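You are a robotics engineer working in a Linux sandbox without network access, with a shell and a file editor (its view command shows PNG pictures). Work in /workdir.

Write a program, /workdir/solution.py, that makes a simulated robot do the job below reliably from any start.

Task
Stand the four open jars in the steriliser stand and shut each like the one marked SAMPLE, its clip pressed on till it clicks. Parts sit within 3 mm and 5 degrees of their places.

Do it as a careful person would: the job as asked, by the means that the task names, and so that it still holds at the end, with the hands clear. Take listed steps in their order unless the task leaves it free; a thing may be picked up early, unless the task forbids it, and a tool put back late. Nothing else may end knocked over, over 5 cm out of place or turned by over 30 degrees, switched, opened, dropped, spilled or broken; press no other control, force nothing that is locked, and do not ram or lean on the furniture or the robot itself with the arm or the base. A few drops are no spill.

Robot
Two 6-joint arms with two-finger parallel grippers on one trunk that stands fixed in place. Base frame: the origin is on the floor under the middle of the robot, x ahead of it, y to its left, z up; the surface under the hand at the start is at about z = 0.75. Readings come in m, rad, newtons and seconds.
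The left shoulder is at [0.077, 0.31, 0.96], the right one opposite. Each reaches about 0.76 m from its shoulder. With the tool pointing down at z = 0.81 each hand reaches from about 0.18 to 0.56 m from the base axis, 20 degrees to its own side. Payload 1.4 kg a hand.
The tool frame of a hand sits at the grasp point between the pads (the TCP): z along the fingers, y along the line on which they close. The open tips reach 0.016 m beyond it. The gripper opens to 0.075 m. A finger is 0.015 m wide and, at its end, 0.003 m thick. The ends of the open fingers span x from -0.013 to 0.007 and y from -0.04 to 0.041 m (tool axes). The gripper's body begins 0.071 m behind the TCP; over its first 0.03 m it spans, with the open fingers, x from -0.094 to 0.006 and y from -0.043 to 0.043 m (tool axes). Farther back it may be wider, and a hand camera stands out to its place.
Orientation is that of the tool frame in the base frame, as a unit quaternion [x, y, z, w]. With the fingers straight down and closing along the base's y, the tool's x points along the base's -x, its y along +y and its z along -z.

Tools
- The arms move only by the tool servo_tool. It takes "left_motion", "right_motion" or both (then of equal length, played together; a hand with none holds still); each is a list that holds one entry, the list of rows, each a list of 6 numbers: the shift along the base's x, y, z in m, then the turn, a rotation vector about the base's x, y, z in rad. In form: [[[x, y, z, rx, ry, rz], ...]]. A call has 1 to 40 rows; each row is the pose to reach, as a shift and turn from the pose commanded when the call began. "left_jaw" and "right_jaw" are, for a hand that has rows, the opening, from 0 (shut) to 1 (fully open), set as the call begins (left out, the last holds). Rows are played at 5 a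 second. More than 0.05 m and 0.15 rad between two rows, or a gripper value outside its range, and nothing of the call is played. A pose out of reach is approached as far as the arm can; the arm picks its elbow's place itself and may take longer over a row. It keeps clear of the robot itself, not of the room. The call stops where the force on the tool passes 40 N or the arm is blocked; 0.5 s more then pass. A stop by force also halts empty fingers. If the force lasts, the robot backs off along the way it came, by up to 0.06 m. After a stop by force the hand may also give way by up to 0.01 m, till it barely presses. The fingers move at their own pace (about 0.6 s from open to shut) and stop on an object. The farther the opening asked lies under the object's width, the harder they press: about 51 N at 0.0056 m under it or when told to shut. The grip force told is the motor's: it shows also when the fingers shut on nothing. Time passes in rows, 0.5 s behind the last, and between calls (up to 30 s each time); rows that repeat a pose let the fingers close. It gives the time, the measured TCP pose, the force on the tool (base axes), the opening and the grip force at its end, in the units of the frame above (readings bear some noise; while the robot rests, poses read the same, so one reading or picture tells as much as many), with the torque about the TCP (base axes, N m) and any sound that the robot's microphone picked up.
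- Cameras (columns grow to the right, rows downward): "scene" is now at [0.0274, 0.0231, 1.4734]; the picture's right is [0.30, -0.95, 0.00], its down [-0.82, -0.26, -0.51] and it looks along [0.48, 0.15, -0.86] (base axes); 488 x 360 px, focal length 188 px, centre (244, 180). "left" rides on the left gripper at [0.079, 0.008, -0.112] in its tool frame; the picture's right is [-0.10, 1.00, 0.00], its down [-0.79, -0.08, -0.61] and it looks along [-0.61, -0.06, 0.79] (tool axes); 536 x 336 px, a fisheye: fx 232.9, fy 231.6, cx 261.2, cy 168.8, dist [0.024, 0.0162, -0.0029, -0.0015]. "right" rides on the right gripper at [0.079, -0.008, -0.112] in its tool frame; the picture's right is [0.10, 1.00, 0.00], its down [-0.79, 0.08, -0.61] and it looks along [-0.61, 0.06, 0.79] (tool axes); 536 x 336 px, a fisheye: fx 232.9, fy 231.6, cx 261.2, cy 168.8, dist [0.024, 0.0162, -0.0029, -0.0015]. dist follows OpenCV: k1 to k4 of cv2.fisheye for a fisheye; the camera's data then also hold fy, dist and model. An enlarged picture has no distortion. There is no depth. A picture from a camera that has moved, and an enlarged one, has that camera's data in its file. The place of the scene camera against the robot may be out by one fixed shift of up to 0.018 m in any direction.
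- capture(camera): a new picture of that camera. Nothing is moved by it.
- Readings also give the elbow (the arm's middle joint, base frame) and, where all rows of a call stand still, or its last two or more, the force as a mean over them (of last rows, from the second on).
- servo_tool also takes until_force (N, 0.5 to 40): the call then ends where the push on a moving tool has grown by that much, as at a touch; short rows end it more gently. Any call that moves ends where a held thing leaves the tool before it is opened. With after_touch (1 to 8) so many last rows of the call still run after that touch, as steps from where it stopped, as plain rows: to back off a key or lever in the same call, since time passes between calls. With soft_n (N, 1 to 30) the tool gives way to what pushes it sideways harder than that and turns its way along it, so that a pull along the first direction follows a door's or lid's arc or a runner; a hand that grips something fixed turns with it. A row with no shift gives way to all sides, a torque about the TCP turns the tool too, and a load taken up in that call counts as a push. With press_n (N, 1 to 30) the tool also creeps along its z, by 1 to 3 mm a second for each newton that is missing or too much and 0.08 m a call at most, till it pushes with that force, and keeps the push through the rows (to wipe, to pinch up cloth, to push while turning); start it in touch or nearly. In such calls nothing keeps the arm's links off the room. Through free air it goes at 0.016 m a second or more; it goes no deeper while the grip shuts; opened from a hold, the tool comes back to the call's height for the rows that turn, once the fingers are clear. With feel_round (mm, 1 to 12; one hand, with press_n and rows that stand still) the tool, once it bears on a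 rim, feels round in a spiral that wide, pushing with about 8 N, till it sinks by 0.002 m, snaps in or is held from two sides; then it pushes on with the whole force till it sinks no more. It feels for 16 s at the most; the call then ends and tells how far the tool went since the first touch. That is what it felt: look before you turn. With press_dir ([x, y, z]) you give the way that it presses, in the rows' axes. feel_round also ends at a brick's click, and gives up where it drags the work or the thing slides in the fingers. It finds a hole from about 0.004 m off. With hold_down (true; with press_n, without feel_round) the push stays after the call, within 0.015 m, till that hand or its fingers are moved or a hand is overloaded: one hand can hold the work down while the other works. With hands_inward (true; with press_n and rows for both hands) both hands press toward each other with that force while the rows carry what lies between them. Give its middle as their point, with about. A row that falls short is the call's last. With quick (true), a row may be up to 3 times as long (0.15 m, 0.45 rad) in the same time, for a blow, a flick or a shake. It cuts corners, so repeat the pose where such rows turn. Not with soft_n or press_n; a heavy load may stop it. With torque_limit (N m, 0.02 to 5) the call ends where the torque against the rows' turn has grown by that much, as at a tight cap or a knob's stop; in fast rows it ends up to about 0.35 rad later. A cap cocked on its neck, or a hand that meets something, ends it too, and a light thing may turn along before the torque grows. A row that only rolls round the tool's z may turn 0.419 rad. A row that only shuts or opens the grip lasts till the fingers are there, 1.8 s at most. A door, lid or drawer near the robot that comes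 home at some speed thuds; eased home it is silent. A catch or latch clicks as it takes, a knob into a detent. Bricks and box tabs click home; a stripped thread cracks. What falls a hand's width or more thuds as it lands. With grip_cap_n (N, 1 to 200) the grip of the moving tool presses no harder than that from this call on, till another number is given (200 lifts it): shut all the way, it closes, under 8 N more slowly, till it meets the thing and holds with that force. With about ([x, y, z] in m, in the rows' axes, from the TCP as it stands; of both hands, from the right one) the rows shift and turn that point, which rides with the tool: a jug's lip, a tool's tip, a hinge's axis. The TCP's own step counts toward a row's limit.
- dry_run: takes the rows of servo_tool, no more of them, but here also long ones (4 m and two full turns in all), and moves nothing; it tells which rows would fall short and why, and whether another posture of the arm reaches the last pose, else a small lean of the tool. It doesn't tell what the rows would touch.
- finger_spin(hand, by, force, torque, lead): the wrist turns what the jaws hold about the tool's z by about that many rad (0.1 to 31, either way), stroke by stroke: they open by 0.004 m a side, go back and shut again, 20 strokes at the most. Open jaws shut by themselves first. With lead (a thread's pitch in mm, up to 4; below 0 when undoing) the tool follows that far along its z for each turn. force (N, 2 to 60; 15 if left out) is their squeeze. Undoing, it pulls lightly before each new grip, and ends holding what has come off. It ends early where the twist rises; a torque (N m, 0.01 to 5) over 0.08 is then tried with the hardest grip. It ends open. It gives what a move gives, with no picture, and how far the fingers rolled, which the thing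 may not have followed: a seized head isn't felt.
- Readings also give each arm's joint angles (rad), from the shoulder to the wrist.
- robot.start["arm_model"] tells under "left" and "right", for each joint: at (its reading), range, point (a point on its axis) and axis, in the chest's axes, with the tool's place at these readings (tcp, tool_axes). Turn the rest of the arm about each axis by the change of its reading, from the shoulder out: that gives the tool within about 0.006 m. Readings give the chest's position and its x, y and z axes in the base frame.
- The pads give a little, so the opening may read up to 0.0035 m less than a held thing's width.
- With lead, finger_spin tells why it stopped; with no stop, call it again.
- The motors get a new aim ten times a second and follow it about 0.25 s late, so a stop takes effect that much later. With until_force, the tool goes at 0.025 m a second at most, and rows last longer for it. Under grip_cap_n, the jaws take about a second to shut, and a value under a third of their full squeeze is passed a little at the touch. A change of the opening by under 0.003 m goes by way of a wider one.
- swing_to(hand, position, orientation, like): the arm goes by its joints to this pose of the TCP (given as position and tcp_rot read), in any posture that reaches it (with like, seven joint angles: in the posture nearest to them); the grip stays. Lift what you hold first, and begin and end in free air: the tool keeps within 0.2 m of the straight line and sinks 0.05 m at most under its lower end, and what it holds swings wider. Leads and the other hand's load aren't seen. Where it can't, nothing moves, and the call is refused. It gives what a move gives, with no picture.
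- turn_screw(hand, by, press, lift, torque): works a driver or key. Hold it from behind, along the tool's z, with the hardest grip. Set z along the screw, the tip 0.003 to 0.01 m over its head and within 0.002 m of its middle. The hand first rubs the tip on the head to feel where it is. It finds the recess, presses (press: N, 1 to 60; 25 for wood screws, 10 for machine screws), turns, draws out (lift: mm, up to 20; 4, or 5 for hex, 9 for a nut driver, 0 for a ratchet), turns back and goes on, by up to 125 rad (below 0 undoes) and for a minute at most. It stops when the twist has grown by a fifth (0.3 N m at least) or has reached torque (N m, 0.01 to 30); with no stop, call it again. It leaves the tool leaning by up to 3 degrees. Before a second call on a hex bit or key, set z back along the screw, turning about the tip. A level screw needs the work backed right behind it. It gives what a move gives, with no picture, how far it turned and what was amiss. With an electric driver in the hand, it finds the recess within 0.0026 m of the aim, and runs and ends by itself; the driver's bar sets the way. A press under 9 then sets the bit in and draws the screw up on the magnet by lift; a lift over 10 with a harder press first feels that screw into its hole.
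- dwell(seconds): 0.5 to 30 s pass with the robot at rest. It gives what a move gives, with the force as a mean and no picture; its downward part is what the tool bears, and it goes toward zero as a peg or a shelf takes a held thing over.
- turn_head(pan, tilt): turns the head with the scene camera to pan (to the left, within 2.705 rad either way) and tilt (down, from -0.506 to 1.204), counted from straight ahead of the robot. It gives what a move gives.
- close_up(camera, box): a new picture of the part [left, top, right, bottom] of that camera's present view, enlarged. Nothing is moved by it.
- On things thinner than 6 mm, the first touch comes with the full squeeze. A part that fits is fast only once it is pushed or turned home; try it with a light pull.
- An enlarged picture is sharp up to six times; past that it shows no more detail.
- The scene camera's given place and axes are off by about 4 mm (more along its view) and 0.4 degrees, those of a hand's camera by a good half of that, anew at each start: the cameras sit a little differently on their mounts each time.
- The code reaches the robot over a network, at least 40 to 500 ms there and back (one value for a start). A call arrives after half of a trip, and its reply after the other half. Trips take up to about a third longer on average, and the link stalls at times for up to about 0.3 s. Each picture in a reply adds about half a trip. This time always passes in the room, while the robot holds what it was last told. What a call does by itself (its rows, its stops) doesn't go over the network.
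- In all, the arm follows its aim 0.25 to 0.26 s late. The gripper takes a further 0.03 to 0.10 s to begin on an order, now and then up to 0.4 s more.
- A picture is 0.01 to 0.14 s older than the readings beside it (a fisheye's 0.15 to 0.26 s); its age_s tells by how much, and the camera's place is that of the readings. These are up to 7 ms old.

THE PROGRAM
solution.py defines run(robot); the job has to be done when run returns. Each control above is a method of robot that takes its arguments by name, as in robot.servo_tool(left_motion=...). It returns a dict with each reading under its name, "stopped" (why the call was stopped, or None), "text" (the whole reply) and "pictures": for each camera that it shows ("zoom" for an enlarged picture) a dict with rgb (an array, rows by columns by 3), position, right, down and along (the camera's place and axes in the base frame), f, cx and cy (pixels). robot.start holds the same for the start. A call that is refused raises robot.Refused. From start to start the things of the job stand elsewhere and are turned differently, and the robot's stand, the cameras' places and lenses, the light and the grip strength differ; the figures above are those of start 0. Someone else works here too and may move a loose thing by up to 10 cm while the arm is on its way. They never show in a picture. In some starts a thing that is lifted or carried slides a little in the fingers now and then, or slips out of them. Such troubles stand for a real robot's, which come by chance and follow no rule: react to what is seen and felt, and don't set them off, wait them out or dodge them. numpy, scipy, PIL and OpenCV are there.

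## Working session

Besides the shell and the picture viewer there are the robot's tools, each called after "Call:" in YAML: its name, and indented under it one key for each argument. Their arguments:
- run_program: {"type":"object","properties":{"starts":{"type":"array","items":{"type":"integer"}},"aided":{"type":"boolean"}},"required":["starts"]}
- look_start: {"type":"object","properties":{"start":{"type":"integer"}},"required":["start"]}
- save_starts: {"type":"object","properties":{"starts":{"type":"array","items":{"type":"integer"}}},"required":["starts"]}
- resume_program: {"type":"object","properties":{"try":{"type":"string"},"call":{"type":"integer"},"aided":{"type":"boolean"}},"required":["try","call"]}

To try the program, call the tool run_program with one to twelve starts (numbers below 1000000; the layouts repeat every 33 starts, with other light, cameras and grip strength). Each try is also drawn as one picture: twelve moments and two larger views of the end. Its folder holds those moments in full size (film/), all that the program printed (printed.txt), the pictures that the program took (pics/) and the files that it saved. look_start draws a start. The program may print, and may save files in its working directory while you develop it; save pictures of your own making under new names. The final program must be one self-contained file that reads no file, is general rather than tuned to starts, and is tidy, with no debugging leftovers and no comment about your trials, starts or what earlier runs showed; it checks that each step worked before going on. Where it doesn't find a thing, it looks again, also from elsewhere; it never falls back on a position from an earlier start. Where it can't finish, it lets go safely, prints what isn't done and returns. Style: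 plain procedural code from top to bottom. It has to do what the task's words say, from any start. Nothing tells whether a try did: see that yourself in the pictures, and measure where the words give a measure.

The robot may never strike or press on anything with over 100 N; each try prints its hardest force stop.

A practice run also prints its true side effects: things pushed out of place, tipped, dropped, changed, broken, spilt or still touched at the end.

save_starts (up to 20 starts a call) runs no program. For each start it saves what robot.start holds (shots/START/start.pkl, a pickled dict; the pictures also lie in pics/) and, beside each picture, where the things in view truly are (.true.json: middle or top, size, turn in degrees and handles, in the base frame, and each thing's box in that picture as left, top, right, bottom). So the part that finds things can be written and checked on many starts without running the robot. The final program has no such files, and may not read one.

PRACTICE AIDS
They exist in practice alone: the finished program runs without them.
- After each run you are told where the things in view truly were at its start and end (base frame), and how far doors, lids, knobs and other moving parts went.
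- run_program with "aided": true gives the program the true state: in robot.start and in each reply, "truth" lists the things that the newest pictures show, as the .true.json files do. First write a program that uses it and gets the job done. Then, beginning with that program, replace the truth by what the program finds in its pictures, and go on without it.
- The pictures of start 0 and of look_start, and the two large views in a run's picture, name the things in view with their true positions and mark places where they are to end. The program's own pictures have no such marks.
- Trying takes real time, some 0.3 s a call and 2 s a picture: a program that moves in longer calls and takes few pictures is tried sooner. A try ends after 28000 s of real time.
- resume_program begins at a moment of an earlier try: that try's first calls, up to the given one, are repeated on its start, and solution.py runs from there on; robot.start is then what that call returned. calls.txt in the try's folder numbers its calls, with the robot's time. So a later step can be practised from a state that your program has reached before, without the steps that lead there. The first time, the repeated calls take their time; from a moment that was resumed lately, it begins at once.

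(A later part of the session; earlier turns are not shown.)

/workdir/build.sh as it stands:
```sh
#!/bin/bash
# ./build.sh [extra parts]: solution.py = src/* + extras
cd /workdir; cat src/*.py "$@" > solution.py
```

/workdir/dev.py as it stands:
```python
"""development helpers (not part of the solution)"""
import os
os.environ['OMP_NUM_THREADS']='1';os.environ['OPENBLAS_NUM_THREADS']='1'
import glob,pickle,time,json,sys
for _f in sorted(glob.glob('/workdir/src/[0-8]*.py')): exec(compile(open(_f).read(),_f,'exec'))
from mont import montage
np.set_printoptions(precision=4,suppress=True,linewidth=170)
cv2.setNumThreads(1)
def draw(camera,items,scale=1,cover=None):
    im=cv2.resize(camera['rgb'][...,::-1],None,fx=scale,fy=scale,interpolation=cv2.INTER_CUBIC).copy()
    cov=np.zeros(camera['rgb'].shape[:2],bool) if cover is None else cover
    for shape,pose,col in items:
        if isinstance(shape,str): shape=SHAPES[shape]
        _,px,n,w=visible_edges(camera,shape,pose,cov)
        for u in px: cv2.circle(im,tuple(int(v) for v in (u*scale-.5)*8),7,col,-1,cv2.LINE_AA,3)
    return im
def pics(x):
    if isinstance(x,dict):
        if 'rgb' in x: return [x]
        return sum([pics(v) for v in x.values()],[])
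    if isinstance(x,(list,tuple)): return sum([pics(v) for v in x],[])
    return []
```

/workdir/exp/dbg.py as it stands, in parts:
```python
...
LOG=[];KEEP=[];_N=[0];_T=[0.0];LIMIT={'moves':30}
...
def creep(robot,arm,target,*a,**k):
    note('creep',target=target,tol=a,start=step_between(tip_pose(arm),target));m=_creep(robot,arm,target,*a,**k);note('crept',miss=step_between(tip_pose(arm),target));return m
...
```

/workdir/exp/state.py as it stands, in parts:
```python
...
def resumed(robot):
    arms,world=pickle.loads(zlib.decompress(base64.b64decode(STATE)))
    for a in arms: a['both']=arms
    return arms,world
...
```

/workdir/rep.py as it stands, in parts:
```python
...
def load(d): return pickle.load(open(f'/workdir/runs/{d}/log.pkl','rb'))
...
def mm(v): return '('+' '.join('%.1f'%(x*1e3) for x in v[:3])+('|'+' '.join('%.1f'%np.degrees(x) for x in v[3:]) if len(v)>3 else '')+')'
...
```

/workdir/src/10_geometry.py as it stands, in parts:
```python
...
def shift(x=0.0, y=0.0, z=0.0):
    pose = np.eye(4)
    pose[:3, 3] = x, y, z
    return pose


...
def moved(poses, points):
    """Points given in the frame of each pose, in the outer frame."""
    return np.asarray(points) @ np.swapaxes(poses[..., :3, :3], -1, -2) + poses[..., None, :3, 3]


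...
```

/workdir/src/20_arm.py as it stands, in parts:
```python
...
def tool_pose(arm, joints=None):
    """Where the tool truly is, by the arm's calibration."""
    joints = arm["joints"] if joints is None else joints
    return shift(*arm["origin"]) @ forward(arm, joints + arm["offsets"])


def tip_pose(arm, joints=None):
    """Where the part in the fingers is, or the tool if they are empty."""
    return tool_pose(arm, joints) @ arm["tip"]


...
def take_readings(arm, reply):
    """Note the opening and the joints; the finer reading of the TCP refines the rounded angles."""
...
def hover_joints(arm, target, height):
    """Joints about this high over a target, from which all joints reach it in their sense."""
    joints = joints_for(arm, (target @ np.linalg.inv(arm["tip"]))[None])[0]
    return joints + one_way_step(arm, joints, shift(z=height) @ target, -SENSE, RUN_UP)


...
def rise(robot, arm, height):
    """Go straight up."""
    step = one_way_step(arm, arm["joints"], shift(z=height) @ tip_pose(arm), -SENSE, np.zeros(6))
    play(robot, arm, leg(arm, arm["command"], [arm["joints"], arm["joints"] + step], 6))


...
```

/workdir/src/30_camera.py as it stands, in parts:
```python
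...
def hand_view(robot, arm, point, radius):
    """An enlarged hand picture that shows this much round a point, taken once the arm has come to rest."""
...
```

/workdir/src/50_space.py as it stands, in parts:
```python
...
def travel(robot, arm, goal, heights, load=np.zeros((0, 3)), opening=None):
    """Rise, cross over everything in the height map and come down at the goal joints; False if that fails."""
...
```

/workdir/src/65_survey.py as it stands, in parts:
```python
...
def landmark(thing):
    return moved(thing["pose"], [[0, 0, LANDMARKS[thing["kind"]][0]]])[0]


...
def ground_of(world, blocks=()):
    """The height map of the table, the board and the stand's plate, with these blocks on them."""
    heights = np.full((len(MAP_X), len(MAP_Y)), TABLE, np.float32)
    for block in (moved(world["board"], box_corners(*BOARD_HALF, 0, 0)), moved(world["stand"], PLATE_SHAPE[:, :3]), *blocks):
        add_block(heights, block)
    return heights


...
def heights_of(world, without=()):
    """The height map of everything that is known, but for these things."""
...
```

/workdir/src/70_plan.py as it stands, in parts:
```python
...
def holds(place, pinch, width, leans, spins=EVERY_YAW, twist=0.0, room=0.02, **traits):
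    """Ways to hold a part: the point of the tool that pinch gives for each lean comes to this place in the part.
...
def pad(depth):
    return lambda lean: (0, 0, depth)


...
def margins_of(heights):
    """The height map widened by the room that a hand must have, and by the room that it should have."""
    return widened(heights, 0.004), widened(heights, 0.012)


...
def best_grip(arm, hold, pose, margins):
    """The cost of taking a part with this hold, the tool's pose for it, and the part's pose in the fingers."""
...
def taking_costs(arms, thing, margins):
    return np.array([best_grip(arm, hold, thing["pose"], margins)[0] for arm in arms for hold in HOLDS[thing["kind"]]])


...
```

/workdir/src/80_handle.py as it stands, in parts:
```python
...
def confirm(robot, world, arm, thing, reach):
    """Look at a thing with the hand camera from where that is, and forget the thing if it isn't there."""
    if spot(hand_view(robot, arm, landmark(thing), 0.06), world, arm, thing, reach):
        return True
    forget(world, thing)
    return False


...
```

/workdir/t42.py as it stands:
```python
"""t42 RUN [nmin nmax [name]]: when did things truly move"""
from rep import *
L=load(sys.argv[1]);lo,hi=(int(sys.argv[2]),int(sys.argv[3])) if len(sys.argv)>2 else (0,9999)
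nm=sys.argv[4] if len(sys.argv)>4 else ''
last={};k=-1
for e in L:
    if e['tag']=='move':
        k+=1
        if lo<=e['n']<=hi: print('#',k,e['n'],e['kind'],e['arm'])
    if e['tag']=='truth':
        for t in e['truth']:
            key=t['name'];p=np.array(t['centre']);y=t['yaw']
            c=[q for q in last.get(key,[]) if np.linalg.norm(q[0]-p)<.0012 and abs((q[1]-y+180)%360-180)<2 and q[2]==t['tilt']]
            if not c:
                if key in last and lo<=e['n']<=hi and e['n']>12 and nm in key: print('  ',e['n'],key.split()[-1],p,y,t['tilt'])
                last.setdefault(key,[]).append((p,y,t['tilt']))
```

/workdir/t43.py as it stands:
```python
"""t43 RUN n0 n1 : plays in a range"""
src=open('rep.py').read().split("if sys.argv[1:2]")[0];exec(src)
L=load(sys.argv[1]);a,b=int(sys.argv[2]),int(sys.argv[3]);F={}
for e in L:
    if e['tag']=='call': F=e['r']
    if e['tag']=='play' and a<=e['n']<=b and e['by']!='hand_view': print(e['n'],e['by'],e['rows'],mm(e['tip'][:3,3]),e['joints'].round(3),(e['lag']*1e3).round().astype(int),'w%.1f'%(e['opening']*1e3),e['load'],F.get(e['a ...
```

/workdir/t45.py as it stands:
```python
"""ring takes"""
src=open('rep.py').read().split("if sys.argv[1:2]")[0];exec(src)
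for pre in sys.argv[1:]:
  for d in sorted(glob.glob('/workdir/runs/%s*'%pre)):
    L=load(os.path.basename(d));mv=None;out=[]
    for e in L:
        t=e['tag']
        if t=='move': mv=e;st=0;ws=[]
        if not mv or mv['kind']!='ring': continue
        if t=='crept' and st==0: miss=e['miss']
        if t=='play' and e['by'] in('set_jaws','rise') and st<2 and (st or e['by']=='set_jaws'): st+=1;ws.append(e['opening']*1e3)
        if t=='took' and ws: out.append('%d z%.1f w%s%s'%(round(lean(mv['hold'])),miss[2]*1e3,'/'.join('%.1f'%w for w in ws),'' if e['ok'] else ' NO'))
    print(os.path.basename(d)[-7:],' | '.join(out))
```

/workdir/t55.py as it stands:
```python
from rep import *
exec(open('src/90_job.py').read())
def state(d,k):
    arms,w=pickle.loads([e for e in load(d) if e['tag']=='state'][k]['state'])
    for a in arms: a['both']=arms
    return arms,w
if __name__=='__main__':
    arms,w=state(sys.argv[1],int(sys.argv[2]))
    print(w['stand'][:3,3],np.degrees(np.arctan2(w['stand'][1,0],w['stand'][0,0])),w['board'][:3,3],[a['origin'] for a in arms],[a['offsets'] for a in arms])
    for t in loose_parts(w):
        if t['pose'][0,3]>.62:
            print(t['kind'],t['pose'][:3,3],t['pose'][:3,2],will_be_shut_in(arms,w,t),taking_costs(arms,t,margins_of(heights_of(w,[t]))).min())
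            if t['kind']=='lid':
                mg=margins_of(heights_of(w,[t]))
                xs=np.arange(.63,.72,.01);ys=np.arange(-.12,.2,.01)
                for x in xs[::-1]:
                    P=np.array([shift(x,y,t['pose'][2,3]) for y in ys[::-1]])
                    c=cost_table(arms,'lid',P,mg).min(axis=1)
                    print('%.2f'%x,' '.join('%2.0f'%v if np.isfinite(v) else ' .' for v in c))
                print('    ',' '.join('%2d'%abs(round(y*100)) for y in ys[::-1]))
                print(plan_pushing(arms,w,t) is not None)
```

View /workdir/pics/m.png

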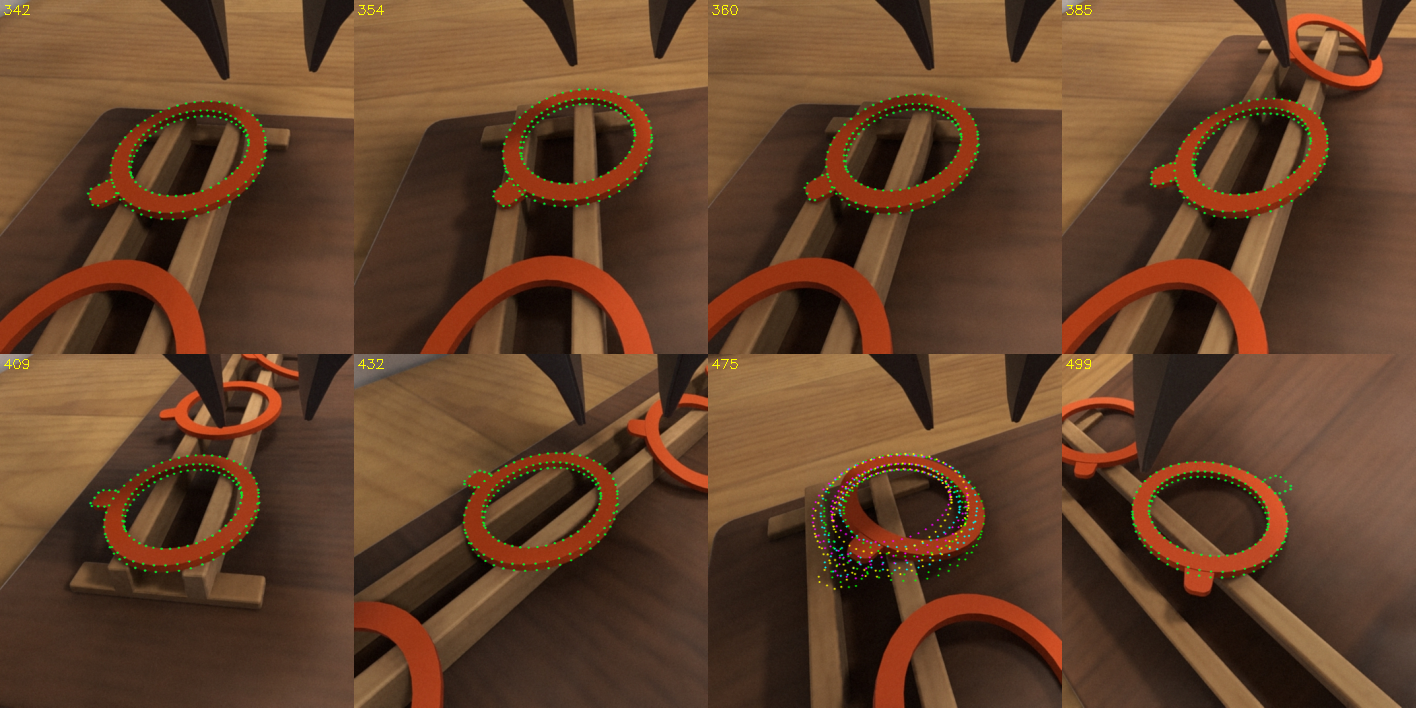

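```bash
cd /workdir && cat mkresume.py; ls exp; python3 t45.py 033 | cut -c1-220; python3 rep.py 033_start137 6 10 | cut -c1-200 | grep -v "holes\|stack_foot\|held_part"; python3 t42.py 033_start137 300 520 ring
```

```text
"""mkresume.py RUN K : exp/state.py holds the state before move K"""
from rep import *
import base64
e=[e for e in load(sys.argv[1]) if e['tag']=='state'][int(sys.argv[2])]
open('/workdir/exp/state.py','w').write('STATE=%r\n'%base64.b64encode(zlib.compress(e['state']))+'''def resumed(robot):
    arms,world=pickle.loads(zlib.decompress(base64.b64decode(STATE)))
    for a in arms: a['both']=arms
    return arms,world
LIMIT['moves']=%d
def main(robot): work(robot,*resumed(robot))
'''%int(sys.argv[3]));print('call',e['n'])
base.py
d1.py
d2.py
d3.py
dbg.py
drag.py
e1.py
e2.py
e3.py
one.py
press.py
r1.py
r2.py
slab.py
smoke.py
state.py
survey.py
tart132 10 z-2.1 w10.1/6.1 | 10 z-2.0 w10.3/5.9 | 0 z-1.5 w9.5/5.7 | 20 z-1.9 w9.2/4.4
tart134 10 z-1.9 w8.6/8.6 | 5 z-2.2 w10.1/5.9 | 0 z-1.4 w9.7/5.9 | 15 z-2.0 w9.9/9.9
tart135 5 z-1.8 w10.4/6.2 | 0 z-1.4 w10.2/5.6 | 0 z-1.3 w9.2/6.0 | 0 z-1.5 w9.8/5.6
tart136 25 z-1.8 w10.1/5.5 | 10 z-1.9 w8.6/6.0 | 5 z-2.0 w10.1/6.0 | 0 z-1.8 w10.1/5.7
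tart137 35 z-1.6 w8.8/5.6 | 25 z-1.9 w8.8/4.8 | 15 z-1.8 w9.6/0.0 NO | 15 z-1.7 w10.0/4.4 | 10 z-1.6 w8.8/0.0 NO | 10 z-7.6 w9.6/4.4
tart138 20 z-2.0 w9.9/4.1 | 10 z-1.7 w8.7/6.1 | 5 z-1.8 w10.1/5.8 | 0 z-1.3 w9.6/6.1
tart139 30 z-1.8 w9.9/4.8 | 20 z-2.0 w9.2/6.1 | 10 z-2.0 w10.2/4.4 | 5 z-1.8 w8.8/5.8
tart141 25 z-1.9 w8.5/8.5 NO | 25 z-2.1 w10.0/0.0 NO | 25 z-1.6 w10.0/0.0 NO | 25 z-2.3 w10.0/4.5 | 20 z-1.1 w9.0/0.0 NO | 20 z-2.0 w10.0/4.5
tart147 10 z-2.1 w10.2/5.8 | 5 z-2.0 w9.5/5.8 | 0 z-1.8 w9.9/5.8 | 25 z-2.1 w9.5/4.8
tart148 15 z-2.5 w9.9/0.0 NO
tart149 10 z-1.4 w10.1/5.9 | 0 z-1.1 w8.6/6.1 | 0 z-0.8 w10.3/6.1 | 0 z-0.7 w10.3/5.9
tart150 5 z-1.3 w9.9/6.3 | 0 z-0.8 w8.6/6.1 | 0 z-1.0 w9.9/5.9 | 0 z-1.1 w9.5/5.7

#6 n340 t668 ring left 14° [378. 421. 776.]->[463.   7. 830.] SEAT cost 0.5 cpu 0
  fit345 refit ring 0.89 (-1.5 -0.1 -0.7|-1.4 1.4 -0.4)
  creep (-1.0 0.8 -31.3) (0.7 0.4 -9.2) (-1.4 -0.7 -0.9) (-1.6 -0.4 -0.9) rot [-0.2  2.2 -0.2]
  creep (-1.6 -0.4 -5.4) (-1.8 -0.6 -2.3) (-1.8 -0.8 -1.8) rot [-0.2  2.  -0.3]
  creep (0.2 -1.9 1.1) rot [-0.3  1.4 -0.5]
  took False 28.0

#7 n364 t710 ring left 14° [452. 421. 776.]->[463.   7. 830.] SEAT cost 0.6 cpu 0
  fit369 refit ring 0.89 (-2.1 6.3 -0.5|-1.0 1.6 -1.8)
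  fit374 refit ring 0.88 (-0.0 0.0 -0.1|-0.0 -0.0 -0.2)
  creep (0.5 0.2 -29.1) (-0.7 -0.3 -10.2) (0.0 -0.7 -0.1) rot [-0.   0.3  0. ]
  creep (0.0 -0.7 -4.6) (-1.9 -0.8 -2.3) (-1.7 -0.8 -1.7) rot [0.1 0.6 0. ]
  creep (-1.5 -2.0 -2.3) (-1.6 -2.1 -2.3) (-1.7 -2.0 -2.2) rot [ 0.1  0.6 -0.1]
  took True 4.4
  creep (1.9 -1.0 -19.0) (-0.6 0.8 -2.6) (-1.9 -0.6 -2.8) (0.1 1.1 -2.6) (-0.1 0.8 -2.5) (-0.4 0.6 -2.4) rot [ 1.2  0.3 -2.6]
   lower True
  fit398 refit ring 0.92 (0.1 -0.2 -0.2|-0.2 -0.0 2.5)
  put True (463.9 6.9 829.5) (0.9 0.1 0.0)

#8 n407 t790 ring left 10° [380. 412. 776.]->[463. 103. 830.] SEAT cost 0.4 cpu 0
  fit412 refit ring 0.91 (-1.7 -0.1 -0.6|0.0 0.4 0.1)
  creep (-1.4 0.2 -32.2) (-0.8 0.0 -8.4) (-2.1 -0.4 -2.8) (-1.1 -0.6 -0.6) rot [-0.1  0.3 -0.2]
  creep (-1.1 -0.6 -5.1) (-0.5 -0.1 -1.6) rot [ 0.1  0.  -0.2]
  creep (-1.6 -0.1 -1.9) (-2.1 -0.5 -1.4) (-1.3 -0.5 -0.1) rot [ 0.1  0.2 -0.2]
  took False 28.0

#9 n432 t835 ring left 10° [378. 412. 776.]->[463. 103. 830.] SEAT cost 3.5 cpu 0
  fit437 refit ring 0.31 (-9.3 11.3 -1.8|2.1 -0.6 1.1)
  took False 28.0

#10 n447 t860 ring left 10° [370. 407. 788.]->[463. 103. 830.] SEAT cost 1.0 cpu 0
  fit452 refit ring 0.85 (4.1 8.5 -12.1|1.7 -1.1 0.5)
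  fit458 refit ring 0.88 (0.5 0.3 -0.9|-0.1 -0.8 0.4)
  creep (0.9 0.6 -44.9) (-0.8 -0.1 -9.6) (-0.4 -0.2 -3.4) (-0.4 -0.2 -3.3) (-0.4 -0.3 -3.2) (-0.4 -0.1 -3.1) (-0.5 -0.1 -3.0) rot [-0.1  0.1 -0.3]
  creep (-0.5 -0.1 -7.5) (-0.5 -0.1 -7.6) (-0.6 -0.2 -7.6) rot [-0.3  0.  -0.3]
  creep (-1.4 0.2 -4.5) (-1.4 0.0 -4.5) (-1.4 -0.1 -4.5) rot [-0.4 -0.  -0.3]
  took True 4.4
  creep (1.0 0.0 -21.7) (-0.6 0.7 -10.7) (-1.1 0.6 -2.0) (-1.3 0.2 -2.1) (-1.0 0.3 -2.1) (-0.7 0.6 -2.1) rot [ 0.9  0.8 -1.7]
   lower True
  fit492 refit ring 0.88 (0.1 -0.2 -0.1|0.2 -0.1 -1.0)
  put True (463.8 102.2 829.5) (1.1 -0.6 0.0)
   319 ring [0.56  0.108 0.866] 86.0 10
   325 ring [0.56  0.106 0.867] 86.0 3
   331 ring [0.56  0.108 0.831] 89.0 0
# 6 340 ring left
   359 ring [0.379 0.42  0.777] 91.0 0
   359 ring [0.453 0.431 0.777] 103.0 0
# 7 364 ring left
   389 ring [0.381 0.416 0.777] 91.0 0
   389 ring [0.461 0.013 0.862] 0.0 3
   398 ring [0.463 0.012 0.831] 2.0 0
# 8 407 ring left
   427 ring [0.377 0.418 0.776] 101.0 27
# 9 432 ring left
# 10 447 ring left
   477 ring [0.463 0.107 0.86 ] 97.0 3
   483 ring [0.462 0.108 0.865] 97.0 2
   492 ring [0.464 0.107 0.831] 100.0 0
# 11 501 lid left
```

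```bash
cd /workdir && python3 mkresume.py 033_start141 7 2 && cat > exp/ringpics.py <<'E'

_play2=play;_on=[False]
def play(robot,arm,rows,opening=None):
    r=_play2(robot,arm,rows,opening)
    by=traceback.extract_stack()[-2].name
    LOG[-1]['by']=by
    if _on[0] and by in('creep','set_jaws','rise') and tip_pose(arm)[2,3]<.8:
        _on[0]=False;hand_view(robot,arm,moved(tool_pose(arm),[[0,0.008,.014]])[0],.04);_on[0]=True
    return r
_take2=take
def take(*a):
    _on[0]=True;r=_take2(*a);_on[0]=False;return r
E
./build.sh exp/dbg.py exp/ringpics.py exp/state.py; sed -n 1,56p src/30_camera.py | grep -n "def hand_view" -A14
```

```text
call 380
46:def hand_view(robot, arm, point, radius):
47-    """An enlarged hand picture that shows this much round a point, taken once the arm has come to rest."""
48-    play(robot, arm, [arm["command"]])
49-    pose, lens = tool_pose(arm) @ arm["mount"], arm["lens"]
50-    local = (point - pose[:3, 3]) @ pose[:3, :3]
51-    aside = np.linalg.norm(local[:2]) + 1e-9
52-    middle = local[:2] / aside * np.arctan2(aside, local[2]) * lens["f"] + [lens["cx"], lens["cy"]]
53-    half = np.clip(np.arctan2(radius, np.linalg.norm(local)) * lens["f"], 45, 120)
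54-    return close_up(robot, arm["name"], lens, pose, middle, np.array([half, half]))
55-
56-
```

Call:
resume_program:
  try: "033_start141"
  call: 380
  aided: true

```text
start 141: the program ran to its end; ended at 948 s after 73 calls; force stops 0; side effects: none; picture: runs/034_start141/film.png
truly, at the start (base frame, m): steriliser stand middle [0.51, 0.11, 0.783], turned -90.0 degrees; ratatouille jar middle [0.381, 0.276, 0.799], turned 46.0 degrees; orange rubber ring middle [0.379, 0.475, 0.777], turned 90.0 degrees; glass jar lid middle [0.325, 0.128, 0.769], turned 148.0 degrees; ratatouille jar middle [0.42, 0.38, 0.799], turned -25.0 degrees; orange rubber ring middle [0.453, 0.475, 0.777], turned 105.0 degrees; glass jar lid middle [0.332, -0.145, 0.769], turned -117.0 degrees; ratatouille jar middle [0.598, 0.303, 0.799], turned 113.0 degrees; orange rubber ring middle [0.527, 0.475, 0.777], turned 120.0 degrees; glass jar lid middle [0.605, -0.109, 0.769], turned -20.0 degrees; ratatouille jar middle [0.7, 0.237, 0.787], turned -168.0 degrees; orange rubber ring middle [0.601, 0.475, 0.777], turned 135.0 degrees; glass jar lid middle [0.478, -0.175, 0.769], turned -128.0 degrees; steel spring clip middle [0.66, 0.01, 0.771], turned 81.0 degrees; steel spring clip middle [0.459, -0.081, 0.783], turned -158.0 degrees; steel spring clip middle [0.67, 0.149, 0.777], turned -3.0 degrees
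truly, at the end (base frame, m): steriliser stand middle [0.51, 0.11, 0.783], turned -90.0 degrees; ratatouille jar middle [0.462, 0.063, 0.803], turned 45.0 degrees; orange rubber ring middle [0.385, 0.462, 0.775], turned 88.0 degrees; glass jar lid middle [0.325, 0.128, 0.769], turned 148.0 degrees; ratatouille jar middle [0.559, 0.159, 0.803], turned -26.0 degrees; orange rubber ring middle [0.452, 0.484, 0.777], turned 105.0 degrees; glass jar lid middle [0.332, -0.145, 0.769], turned -117.0 degrees; ratatouille jar middle [0.558, 0.062, 0.803], turned 99.0 degrees; orange rubber ring middle [0.526, 0.472, 0.777], turned 125.0 degrees; glass jar lid middle [0.605, -0.109, 0.769], turned -20.0 degrees; ratatouille jar middle [0.463, 0.158, 0.803], turned -167.0 degrees; orange rubber ring middle [0.603, 0.465, 0.775], turned 139.0 degrees; glass jar lid middle [0.478, -0.175, 0.769], turned -128.0 degrees; steel spring clip middle [0.66, 0.01, 0.771], turned 81.0 degrees; steel spring clip middle [0.459, -0.081, 0.783], turned -158.0 degrees; steel spring clip middle [0.365, -0.015, 0.783], turned -46.0 degrees
```

```bash
cd /workdir && cat > t64.py <<'E'
"""t64 RUN: pictures and truth during ring takes"""
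from rep import *
L=load(sys.argv[1]);ims=[];last=None;mv=None
for e in L:
    if e['tag']=='move': mv=e;print('move',e['n'])
    if e['tag']=='play' and e['by']!='hand_view': last=e
    if e['tag']=='truth': tr=e['truth']
    if e['tag']=='took': print('took',e['ok'])
    if e['tag']=='pic' and mv and last['tip'][2,3]<.8:
        r=min([t for t in tr if 'ring' in t['name']],key=lambda t:np.linalg.norm(np.array(t['centre'])-mv['pose'][:3,3]))
        print(e['n'],last['by'],mm(last['tip'][:3,3]),'w%.1f'%(last['opening']*1e3),(last['lag']*1e3).round().astype(int),r['centre'],r['tilt'])
        im=cv2.resize(cv2.imdecode(e['png'],1),(280,280));cv2.putText(im,'%d %s'%(e['n'],last['by']),(3,15),0,.5,(0,255,255));ims.append(im)
ims=ims[int(sys.argv[2]):int(sys.argv[3])] if len(sys.argv)>2 else ims
while len(ims)%5: ims.append(ims[0]*0)
cv2.imwrite('pics/m.png',np.concatenate([np.concatenate(ims[i:i+5],1) for i in range(0,len(ims),5)]))
E
python3 t64.py 034_start141
```

```text
move 6
15 creep (525.3 453.9 797.1) w28.1 [  5  27   2 -17 -10   7] [0.527, 0.475, 0.777] 0
18 creep (526.2 454.4 794.4) w28.1 [  4  30   1 -13 -10   7] [0.527, 0.475, 0.777] 0
21 creep (525.8 454.4 792.8) w28.1 [  5  33   2  -7 -13   7] [0.527, 0.475, 0.777] 0
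24 set_jaws (524.6 456.2 790.4) w10.0 [  2  28   2  -6 -15   9] [0.527, 0.469, 0.786] 36
27 set_jaws (524.5 456.1 790.0) w0.0 [  1  27   2  -6 -13   9] [0.527, 0.465, 0.782] 32
30 set_jaws (524.8 455.5 789.5) w28.1 [  1  26   3  -5 -10   9] [0.527, 0.469, 0.777] 0
took False
move 41
50 creep (375.4 455.9 795.0) w28.1 [  4  18   2 -24 -10   5] [0.378, 0.477, 0.777] 0
53 creep (376.7 456.1 792.9) w28.1 [  4  22   2 -18 -20   5] [0.378, 0.477, 0.777] 0
56 set_jaws (376.1 456.7 791.2) w10.0 [  4  17   2 -15 -23   5] [0.379, 0.474, 0.779] 7
59 set_jaws (376.5 456.3 791.3) w0.0 [  2  17   1 -13 -17   5] [0.384, 0.468, 0.778] 1
62 set_jaws (376.8 455.9 790.9) w28.1 [  3  16   2 -13 -15   5] [0.385, 0.462, 0.775] 24
took False
```

View /workdir/pics/m.png

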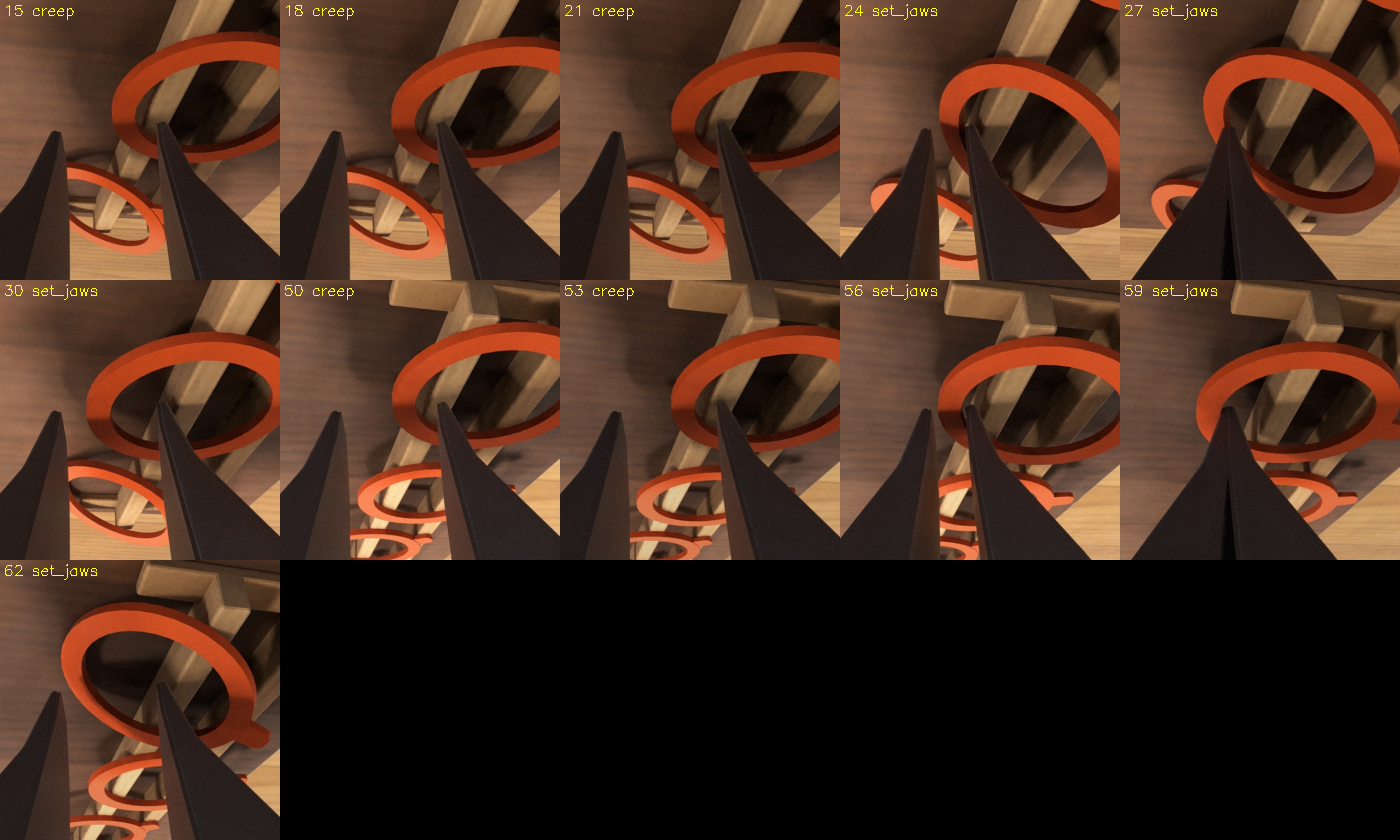

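```bash
cd /workdir && python3 t45.py 021 026 027 02[89] 03[0-2] | cut -c1-200; grep -n "ring" /tmp/src_bak4/70_plan.py | head; grep -n "def reach_for" -A45 /tmp/src_bak4/80_handle.py | grep -n -i "ring\|thin\|relax"
```

```text
start33 10 z-1.2 w6.2/6.2 | 10 z-1.4 w6.2/6.2 | 0 z-1.0 w5.9/5.9 | 20 z-2.3 w5.2/5.2
start35 10 z-1.2 w5.9/5.9 | 5 z-1.4 w5.3/5.3 | 0 z-0.9 w6.1/6.1 | 15 z-1.3 w0.0/19.0 NO | 15 z-1.4 w5.6/5.6
start37 25 z-1.4 w4.5/4.5 | 10 z-1.4 w6.1/6.1 | 5 z-1.2 w5.8/5.8 | 0 z-0.6 w6.1/6.1
start38 35 z-1.5 w4.5/4.5 | 25 z-1.5 w4.5/4.5 | 15 z-1.4 w5.6/5.6 | 10 z-1.4 w6.2/6.2
start39 
start40 25 z-1.4 w4.6/4.6 | 20 z-1.4 w4.4/4.4 | 10 z-1.3 w4.6/4.6 | 30 z-1.3 w5.0/5.0
start41 10 z-1.3 w5.8/5.8 | 10 z-1.2 w5.3/5.3 | 0 z-1.2 w5.3/5.4 | 20 z-1.3 w4.5/4.5
start43 25 z-1.7 w4.7/4.7 | 15 z-1.6 w4.7/4.7 | 10 z-1.6 w0.0/19.1 NO | 15 z-2.6 w5.9/5.9
start46 46 z-0.5 w5.3/5.3 | 35 z-1.3 w4.6/4.6 | 30 z-2.2 w4.9/4.9 | -5 z-0.8 w6.2/6.2
start49 25 z-1.6 w4.4/4.4 | 15 z-1.5 w6.0/6.0 | 10 z-1.6 w6.0/6.0 | 5 z-1.3 w5.6/5.6
start52 15 z-1.4 w4.4/4.4 | 5 z-1.4 w6.1/6.1 | 0 z-1.3 w5.8/5.8
start53 30 z-1.5 w4.5/4.5 | 20 z-1.3 w4.5/4.5 | 10 z-1.4 w6.1/6.1 | 5 z-1.2 w5.8/5.8
start66 10 z-3.3 w4.5/4.5 | 5 z-3.0 w5.8/5.8 | 0 z-2.7 w6.0/6.0 | 20 z-2.9 w4.5/4.5
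start67 
start70 20 z-3.5 w4.8/4.8 | 10 z-2.9 w4.4/4.4 | 5 z-2.8 w5.6/5.6 | 0 z-2.4 w5.6/5.6
start71 35 z-3.7 w4.6/4.6 | 25 z-3.4 w4.6/4.6 | 15 z-3.4 w0.0/19.1 NO | 15 z-3.2 w4.6/4.6 | 10 z-1.4 w5.9/5.9
start72 20 z-3.3 w4.3/4.3 | 10 z-3.0 w0.0/19.1 NO | 10 z-3.2 w5.4/5.4 | 5 z-2.9 w6.1/6.1 | 0 z1.8 w6.5/6.5
start76 25 z-3.3 w4.5/4.5 | 15 z-3.3 w3.8/3.8 | 10 z-3.3 w5.8/5.8 | 5 z-3.1 w5.8/5.8
start77 20 z-3.5 w5.0/5.0 | 15 z-3.3 w5.4/5.4 | 5 z-3.4 w5.7/5.7 | 30 z-3.9 w4.2/4.2
start78 30 z-3.3 w4.1/4.1 | 25 z-3.3 w4.6/4.6 | 10 z-3.0 w5.5/5.5 | 40 z-3.8 w5.2/5.2
start80 20 z-3.5 w4.7/4.7 | 15 z-3.3 w5.0/5.0 | 5 z-3.2 w6.2/6.2 | 30 z-3.7 w5.3/5.3
start89 15 z-3.0 w5.2/5.2 | 5 z-3.1 w5.5/5.5 | 5 z-2.9 w5.7/5.7 | 0 z-2.5 w6.0/6.0
start92 30 z-3.6 w5.0/5.0 | 20 z-3.3 w4.6/4.6 | 5 z-3.3 w5.4/5.4 | 5 z-2.7 w6.1/6.1
start98 5 z-3.0 w5.7/5.7 | 0 z-2.9 w6.2/6.2 | 0 z-3.0 w5.5/5.5 | 10 z-3.3 w4.6/4.6
tart100 30 z-3.6 w4.4/4.4 | 20 z-3.4 w4.4/4.4 | 15 z-3.0 w4.4/4.4 | 5 z-3.3 w5.7/5.7
tart101 5 z-3.0 w5.9/5.9 | 5 z-2.7 w5.6/5.6 | 0 z-2.7 w5.6/5.6 | 15 z-3.2 w0.0/18.9 NO
tart103 25 z-3.0 w4.8/4.8 | 10 z-3.1 w4.4/4.4 | 5 z-2.8 w6.1/6.1 | 0 z-2.6 w6.1/6.1
tart107 10 z-3.4 w4.6/4.6 | 10 z-4.0 w5.5/5.5 | 0 z-3.5 w5.5/5.3 | 20 z-4.0 w5.5/5.5
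tart110 20 z-3.3 w5.3/5.3 | 15 z-3.0 w4.6/4.6 | 5 z-2.9 w5.3/5.3 | 30 z-3.2 w4.6/4.6
tart111 30 z-3.0 w4.6/4.6 | 25 z-3.2 w4.4/4.4 | 10 z-3.1 w5.3/5.3 | 35 z-3.2 w4.4/4.4
tart112 46 z-3.5 w4.6/4.6 | 35 z-3.1 w4.6/4.6 | 30 z-3.1 w4.6/4.6 | 15 z-3.3 w4.6/4.6
tart113 25 z-4.0 w5.0/5.0 | 15 z-3.5 w5.5/5.5 | 5 z-3.7 w5.3/5.3 | 0 z-3.6 w5.3/5.3
tart122 15 z-2.9 w5.2/5.2 | 5 z-2.6 w5.6/5.6 | 5 z-2.8 w5.9/5.9 | 0 z-2.3 w6.3/6.3
tart125 30 z-3.5 w4.7/4.5 | 25 z-3.7 w4.7/4.7 | 20 z-3.3 w4.5/4.5 | 5 z-3.1 w6.0/6.0
tart131 5 z-3.3 w6.2/6.2 | 5 z-3.0 w6.0/6.0 | 0 z-2.8 w5.3/5.3 | 10 z-3.1 w4.4/4.4
start99 10 z-3.5 w6.1/6.1 | 10 z-3.6 w6.3/6.3 | 0 z-3.0 w5.5/5.5 | 20 z-3.8 w0.0/19.0 NO | 15 z-0.8 w6.1/6.1
tart112 
tart112 
tart100 
tart100 
tart112 
42:    "ring": [*holds((0, 0.0257, 0), lowest_corner, 0.0052, LEANS, room=0.0133, seats=True),
123:                     for tilt, height, yaws in rests for yaw in (yaws[:1] if kind == "ring" else yaws)
140:    """The poses in which the next part may sit on a stack; a clip keeps clear of the ring's tab."""
155:    """The next move that brings a part of this kind to this cup; None if there is no way."""
208:    """The next move that brings a thing to a free spot where the hands get at it well; None if there is none."""
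223:def plan_clearing(arms, world, thing):
1:62:def reach_for(robot, world, arm, thing, hold):
2:63-    """Look at a thing from close by and bring the fingers into this hold on it.
3:64-    Gives the thing's pose in the tool frame then; None if they don't get there."""
4:65-    margins, thin = margins_of(heights_of(world, [thing])), thing["kind"] == "ring"
6:67-        cost, planned, in_hand = best_grip(arm, hold, thing["pose"], margins)
7:68-        hover = max(0.035, points_of(thing)[:, 2].max() - moved(planned, hand_points(0))[:, 2].min() + 0.018)
11:72-        before = thing["pose"]
12:73-        if not confirm(robot, world, arm, thing, 0.005):
13:74-            world["disproved"].append(thing)
15:76-        trim = shift(z=sunk_by(thing, grounds_of(world)[0], 0.008))
16:77-        thing["pose"], arm["origin"] = trim @ thing["pose"], arm["origin"] + trim[:3, 3]
17:78-        tool = thing["pose"] @ np.linalg.inv(before) @ planned
19:80-            miss = creep(robot, arm, shift(z=0.004 * thin) @ tool, 0.0015, 0.002)
20:81-            if thin and is_within(miss, 0.003, 0.004):
22:83-            if is_within(miss, 0.0035, 0.003 + 0.001 * attempt):
28:89-def take(robot, world, arm, thing, hold):
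29:90-    """Grip a thing and lift it; False if it isn't in the fingers then."""
30:91-    in_hand = reach_for(robot, world, arm, thing, hold)
33:94-    if thing["kind"] == "ring":
34:95-        relax(robot, arm)
38:99-        arm["tip"], arm["load"] = in_hand, WEIGHTS[thing["kind"]]
41:102-    thing["missed"] = 0 if gripped else thing["missed"] + 1
```

```bash
cd /workdir && cat > exp/across.py <<'E'

def main(robot):
    arms,world=resumed(robot);arm=arms[0]
    ring=min([t for t in world['things'] if t['kind']=='ring'],key=lambda t:abs(t['pose'][0,3]-.52))
    hold=holds((0,0,.0015),pad(.007),.058,[25],room=.017)[0]
    ring=dict(ring,kind='ring')
    margins=margins_of(ground_of(world))
    cost,planned,in_hand=best_grip(arm,hold,ring['pose'],margins)
    travel(robot,arm,hover_joints(arm,planned,.035),heights_of(world),opening=.075)
    before=ring['pose'];confirm(robot,world,arm,ring,.005)
    tool=ring['pose']@np.linalg.inv(before)@planned
    print(creep(robot,arm,tool,.0015,.002))
    for cap in (1,2,4,8,20):
        r=robot.servo_tool(left_motion=[[[0]*6]*10],left_jaw=0,grip_cap_n=cap);take_readings(arm,r)
        print(cap,r['left_gripper_width'],r['left_finger_force'],r['stopped'])
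        hand_view(robot,arm,landmark(ring),.05)
        if cap==2:
            rise(robot,arm,.03);hand_view(robot,arm,landmark(ring)+[0,0,.03],.05);print('lifted',arm['opening']);ring['pose']=shift(z=.03)@ring['pose']
E
./build.sh exp/dbg.py exp/state.py exp/across.py
```

```text
(no output)
```

Call:
resume_program:
  try: "033_start141"
  call: 380
  aided: true

```text
start 141: the program ran to its end; ended at 884 s after 25 calls; force stops 0; side effects: jar ring is still touched; picture: runs/035_start141/film.png
truly, at the start (base frame, m): steriliser stand middle [0.51, 0.11, 0.783], turned -90.0 degrees; ratatouille jar middle [0.381, 0.276, 0.799], turned 46.0 degrees; orange rubber ring middle [0.379, 0.475, 0.777], turned 90.0 degrees; glass jar lid middle [0.325, 0.128, 0.769], turned 148.0 degrees; ratatouille jar middle [0.42, 0.38, 0.799], turned -25.0 degrees; orange rubber ring middle [0.453, 0.475, 0.777], turned 105.0 degrees; glass jar lid middle [0.332, -0.145, 0.769], turned -117.0 degrees; ratatouille jar middle [0.598, 0.303, 0.799], turned 113.0 degrees; orange rubber ring middle [0.527, 0.475, 0.777], turned 120.0 degrees; glass jar lid middle [0.605, -0.109, 0.769], turned -20.0 degrees; ratatouille jar middle [0.7, 0.237, 0.787], turned -168.0 degrees; orange rubber ring middle [0.601, 0.475, 0.777], turned 135.0 degrees; glass jar lid middle [0.478, -0.175, 0.769], turned -128.0 degrees; steel spring clip middle [0.66, 0.01, 0.771], turned 81.0 degrees; steel spring clip middle [0.459, -0.081, 0.783], turned -158.0 degrees; steel spring clip middle [0.67, 0.149, 0.777], turned -3.0 degrees
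truly, at the end (base frame, m): steriliser stand middle [0.51, 0.11, 0.783], turned -90.0 degrees; ratatouille jar middle [0.462, 0.063, 0.803], turned 45.0 degrees; orange rubber ring middle [0.384, 0.446, 0.777], turned 103.0 degrees; glass jar lid middle [0.325, 0.128, 0.769], turned 148.0 degrees; ratatouille jar middle [0.559, 0.159, 0.803], turned -26.0 degrees; orange rubber ring middle [0.458, 0.459, 0.777], turned 117.0 degrees; glass jar lid middle [0.332, -0.145, 0.769], turned -117.0 degrees; ratatouille jar middle [0.558, 0.062, 0.803], turned 99.0 degrees; orange rubber ring middle [0.528, 0.475, 0.806], turned 119.0 degrees; glass jar lid middle [0.605, -0.109, 0.769], turned -20.0 degrees; ratatouille jar middle [0.463, 0.158, 0.803], turned -167.0 degrees; orange rubber ring middle [0.605, 0.465, 0.774], turned 141.0 degrees; glass jar lid middle [0.478, -0.175, 0.769], turned -128.0 degrees; steel spring clip middle [0.66, 0.01, 0.771], turned 81.0 degrees; steel spring clip middle [0.459, -0.081, 0.783], turned -158.0 degrees; steel spring clip middle [0.365, -0.015, 0.783], turned -46.0 degrees
[ 0.00107183  0.00085893 -0.00031646]
1 0.0352 3.8 None
2 0.0352 4.0 None
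lifted 0.0349
4 0.0315 3.7 None
8 0.0286 6.7 None
20 0.0264 16.4 None
```

```bash
cd /workdir && python3 - <<'E'
from rep import *
L=load('035_start141');ims=[cv2.resize(cv2.imdecode(e['png'],1),(280,280)) for e in L if e['tag']=='pic'][:5]
cv2.imwrite('pics/m.png',np.concatenate(ims,1))
E
```

```text
(no output)
```

View /workdir/pics/m.png

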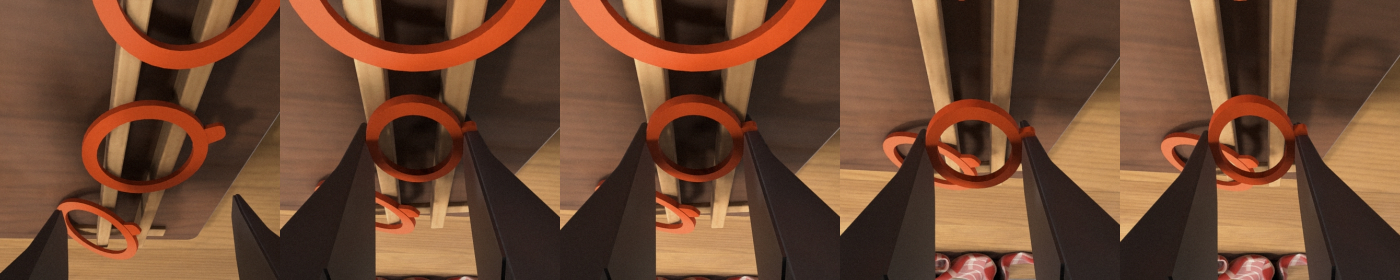

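```bash
cd /workdir && python3 t43.py 033_start141 572 587 | cut -c1-170; python3 - <<'E'
from t55 import *
for k in (10,11,12,13,14,18,19):
    try: arms,w=state('033_start141',k)
    except Exception: continue
    print(k,[(mm(t['pose'][:3,3]),round(np.degrees(np.arccos(t['pose'][2,2]))),t['missed'],round(t['support'],2)) for t in w['things'] if t['kind']=='ring'],[mm(t['pose'][:3,3]) for t in w['disproved']],w['unfound'])
    if k>=13:
      for t in w['things']:
        if t['kind']=='ring': print(taking_costs(arms,t,margins_of(heights_of(w,[t]))).min())
print(w['fixtures']['rack'].round(3))
E
```

```text
573 travel 17 (516.0 489.5 854.9) [ 0.224  0.879  1.119  0.862  0.37  -0.356] [ -8  30 -25  11  18 -14] w27.4 0.0 [-14.1, -2.8, -0.5]
575 arrive 15 (519.0 489.8 836.3) [ 0.222  0.898  1.161  0.786  0.375 -0.353] [ 10  31   5 -14 -23  12] w27.4 0.0 [-1.0, -1.8, 3.0]
578 travel 8 (516.0 489.1 844.7) [ 0.222  0.888  1.143  0.827  0.375 -0.354] [  2 -40 -19  12  -7  -1] w27.4 0.0 [-0.7, 0.0, -5.3]
579 travel 17 (180.1 479.3 1001.7) [ 0.929 -0.046  1.788  1.412  0.005  0.03 ] [ 11 -23  20  13 -23  12] w27.4 0.0 [5.1, 5.3, 3.3]
581 arrive 15 (180.7 480.9 1000.6) [ 0.93  -0.046  1.791  1.402  0.007  0.033] [ 10  14  17 -17 -25   9] w27.4 0.0 [0.0, -0.9, 3.7]
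10 [('(517.8 484.1 776.2)', 1, 1, np.float64(0.35)), ('(593.6 472.9 776.1)', 1, 1, np.float64(0.47)), ('(368.4 486.2 776.3)', 1, 1, np.float64(0.55))] [] 0
11 [('(517.8 484.1 776.2)', 1, 1, np.float64(0.35)), ('(368.4 486.2 776.3)', 1, 1, np.float64(0.55)), ('(517.3 467.7 776.8)', 23, 0, 0.0)] ['(593.6 472.9 776.1)'] 0
12 [('(517.8 484.1 776.2)', 1, 1, np.float64(0.44)), ('(368.4 486.2 776.3)', 1, 1, np.float64(0.55)), ('(521.1 469.1 776.4)', 23, 1, np.float64(0.55))] ['(593.6 472.9 776.1)'] 0
13 [('(517.8 484.1 776.2)', 1, 1, np.float64(0.42)), ('(521.1 469.1 776.4)', 23, 1, np.float64(0.56))] ['(593.6 472.9 776.1)'] 0
inf
0.9738999773017928
14 [('(517.8 484.1 776.2)', 1, 1, np.float64(0.4)), ('(525.2 478.7 776.2)', 1, 1, np.float64(0.87))] ['(593.6 472.9 776.1)'] 0
inf
inf
18 [('(517.8 484.1 776.2)', 1, 1, np.float64(0.4)), ('(525.2 478.7 776.2)', 1, 1, np.float64(0.86))] ['(593.6 472.9 776.1)'] 0
inf
inf
19 [('(526.1 478.9 774.8)', 1, 1, np.float64(0.84)), ('(526.4 478.7 775.3)', 1, 1, np.float64(0.84))] ['(653.9 16.2 750.1)'] 0
inf
inf
[[0.304 0.463 0.762]
 [0.304 0.463 0.776]
 [0.304 0.499 0.762]
 [0.304 0.499 0.776]
 [0.634 0.466 0.762]
 [0.634 0.466 0.776]
 [0.634 0.502 0.762]
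 [0.634 0.502 0.776]]
```

```bash
cd /workdir && python3 t54.py 021 026 027 | cut -c1-170
```

```text
tart35 15 16 -1 [-0.  -0.7] [-0.3 -1.3] 34 0.0 -0.2 None
tart43 10 15 -1 [-0.3 -0.4] [-0.4 -2.4] 42 0.0 -0.3 None
tart71 15 16 -1 [-0.3  1.4] [-2.  -5.5] 40 0.0 -0.5 None
tart72 10 16 -1 [0. 1.] [-3.5 -3.9] 39 0.0 -0.8 None
art101 15 -31 1 [-0.1  1.2] [-0.5  3.3] 42 0.0 0.0 None
tart99 20 16 -1 [-0.6  1.8] [-0.8  3.3] 43 0.0 -0.7 None
tart76 15 -16 1 [-0.2  1.3] [-1.4  1.5] 40 3.8 0.3 (-0.9 0.3 1.4|-7.6 4.6 -0.7)
tart78 30 -31 1 [0.1 1.3] [-0.9  1.5] 39 4.1 -0.1 (4.2 -1.0 0.7|-2.6 7.0 3.1)
tart77 30 17 -1 [-0.3  1.9] [-0.9  2.4] 41 4.2 -0.8 (3.5 -1.3 1.3|4.8 -1.9 -0.9)
tart72 20 -16 1 [0.3 1.3] [-0.6  0.5] 39 4.3 0.4 (1.8 -1.0 1.1|-0.5 5.5 1.9)
tart40 20 45 -1 [ 0.3 -0.6] [0.5 0.1] 37 4.4 -0.1 (-0.9 0.1 -0.7|-0.2 0.3 2.5)
tart49 25 1 -1 [-0.3 -0.4] [-1.1 -0.2] 46 4.4 -0.4 (1.3 -2.4 -0.0|2.0 -0.0 -3.4)
tart52 15 15 -1 [-0.4 -0.6] [-0.9  0. ] 41 4.4 -1.0 (0.0 -0.2 -1.3|-0.1 1.4 -0.3)
tart70 10 15 -1 [-0.4  0.9] [-0.7  1.8] 36 4.4 -0.7 (0.6 -0.9 -0.8|1.6 2.5 3.1)
art100 30 1 -1 [-0.4  1.6] [0.2 3. ] 40 4.4 -0.7 (1.1 -1.2 -0.8|1.2 0.8 -4.3)
art100 20 16 -1 [-0.5  1.4] [-0.5  3.1] 39 4.4 -0.4 (0.3 -0.4 -0.9|1.4 0.9 -1.0)
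art100 15 15 -1 [-0.4  1. ] [0.1 3.3] 38 4.4 -0.7 (-0.6 1.9 -0.8|5.6 0.1 3.5)
art103 10 -16 1 [0.3 1.1] [-0.6  1.9] 40 4.4 0.8 (-0.6 0.1 0.1|-5.0 2.3 0.1)
art111 25 -31 1 [-0.3  1.2] [-1.7  2.9] 38 4.4 0.7 (0.7 0.1 -0.4|-0.8 2.1 1.3)
art111 35 -31 1 [-0.   1.2] [-0.9  3.5] 41 4.4 0.5 (0.1 0.1 -0.6|-1.5 1.8 0.6)
art131 10 -30 1 [0.6 1.1] [-1.   2.3] 41 4.4 0.6 (-0.6 0.3 0.9|-2.1 8.9 -0.2)
tart37 25 -15 1 [-0.3 -0.6] [-0.6 -1.2] 37 4.5 0.6 (2.6 -1.4 1.5|-1.6 4.2 0.9)
tart99 10 16 -1 [-0.6  1.5] [-1.6  2.8] 41 6.1 -1.0 (3.4 -3.9 0.3|1.7 -1.4 -7.1)
tart99 15 11 1 [-0.3 -1.2] [ 0.1 -0. ] 31 6.1 23.7 (4.9 -1.1 0.9|-3.1 0.8 8.0)
tart33 10 20 -1 [-0.2 -0.8] [-1.  -0.6] 39 6.2 -0.6 (3.8 -4.1 0.2|1.0 -0.3 -5.0)
tart33 10 30 -1 [ 0.2 -0.6] [-0.7 -0.6] 30 6.2 -0.3 (3.9 -1.3 0.6|1.2 -0.3 -7.5)
tart38 10 16 -1 [-0.2 -0.6] [-1.4 -0.9] 32 6.2 -0.1 (1.7 -1.3 1.5|1.7 -3.1 -2.9)
tart46 -5 -60 1 [-1.7 -1.2] [-2.3 -0.8] 42 6.2 -0.5 (-0.0 0.5 -0.3|-1.0 -0.1 1.2)
tart80 5 31 -1 [0.1 1.2] [-1.2  1.2] 40 6.2 -1.1 (2.7 -2.0 2.0|3.1 -5.3 -5.6)
tart98 0 30 -1 [0.2 0.9] [-0.4  0.8] 39 6.2 -0.8 (-0.2 -0.3 1.4|2.1 -2.8 0.1)
art131 5 30 -1 [-1.   1.3] [-2.   2.2] 40 6.2 -0.8 (1.9 -1.5 0.6|2.2 -0.7 -6.4)
art122 0 -29 1 [0.4 0.3] [-0.5  0.9] 32 6.3 0.9 (0.6 -0.8 0.4|1.8 2.9 1.9)
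tart99 10 31 -1 [0.  1.6] [-0.6  2.6] 40 6.3 -0.7 (4.0 -1.4 0.2|1.8 0.8 -5.7)
tart72 0 89 -1 [-1.  -3.8] [ 0.8 -3.7] 16 6.5 -0.2 (0.3 -0.8 -0.1|1.9 -0.5 -1.3)
```

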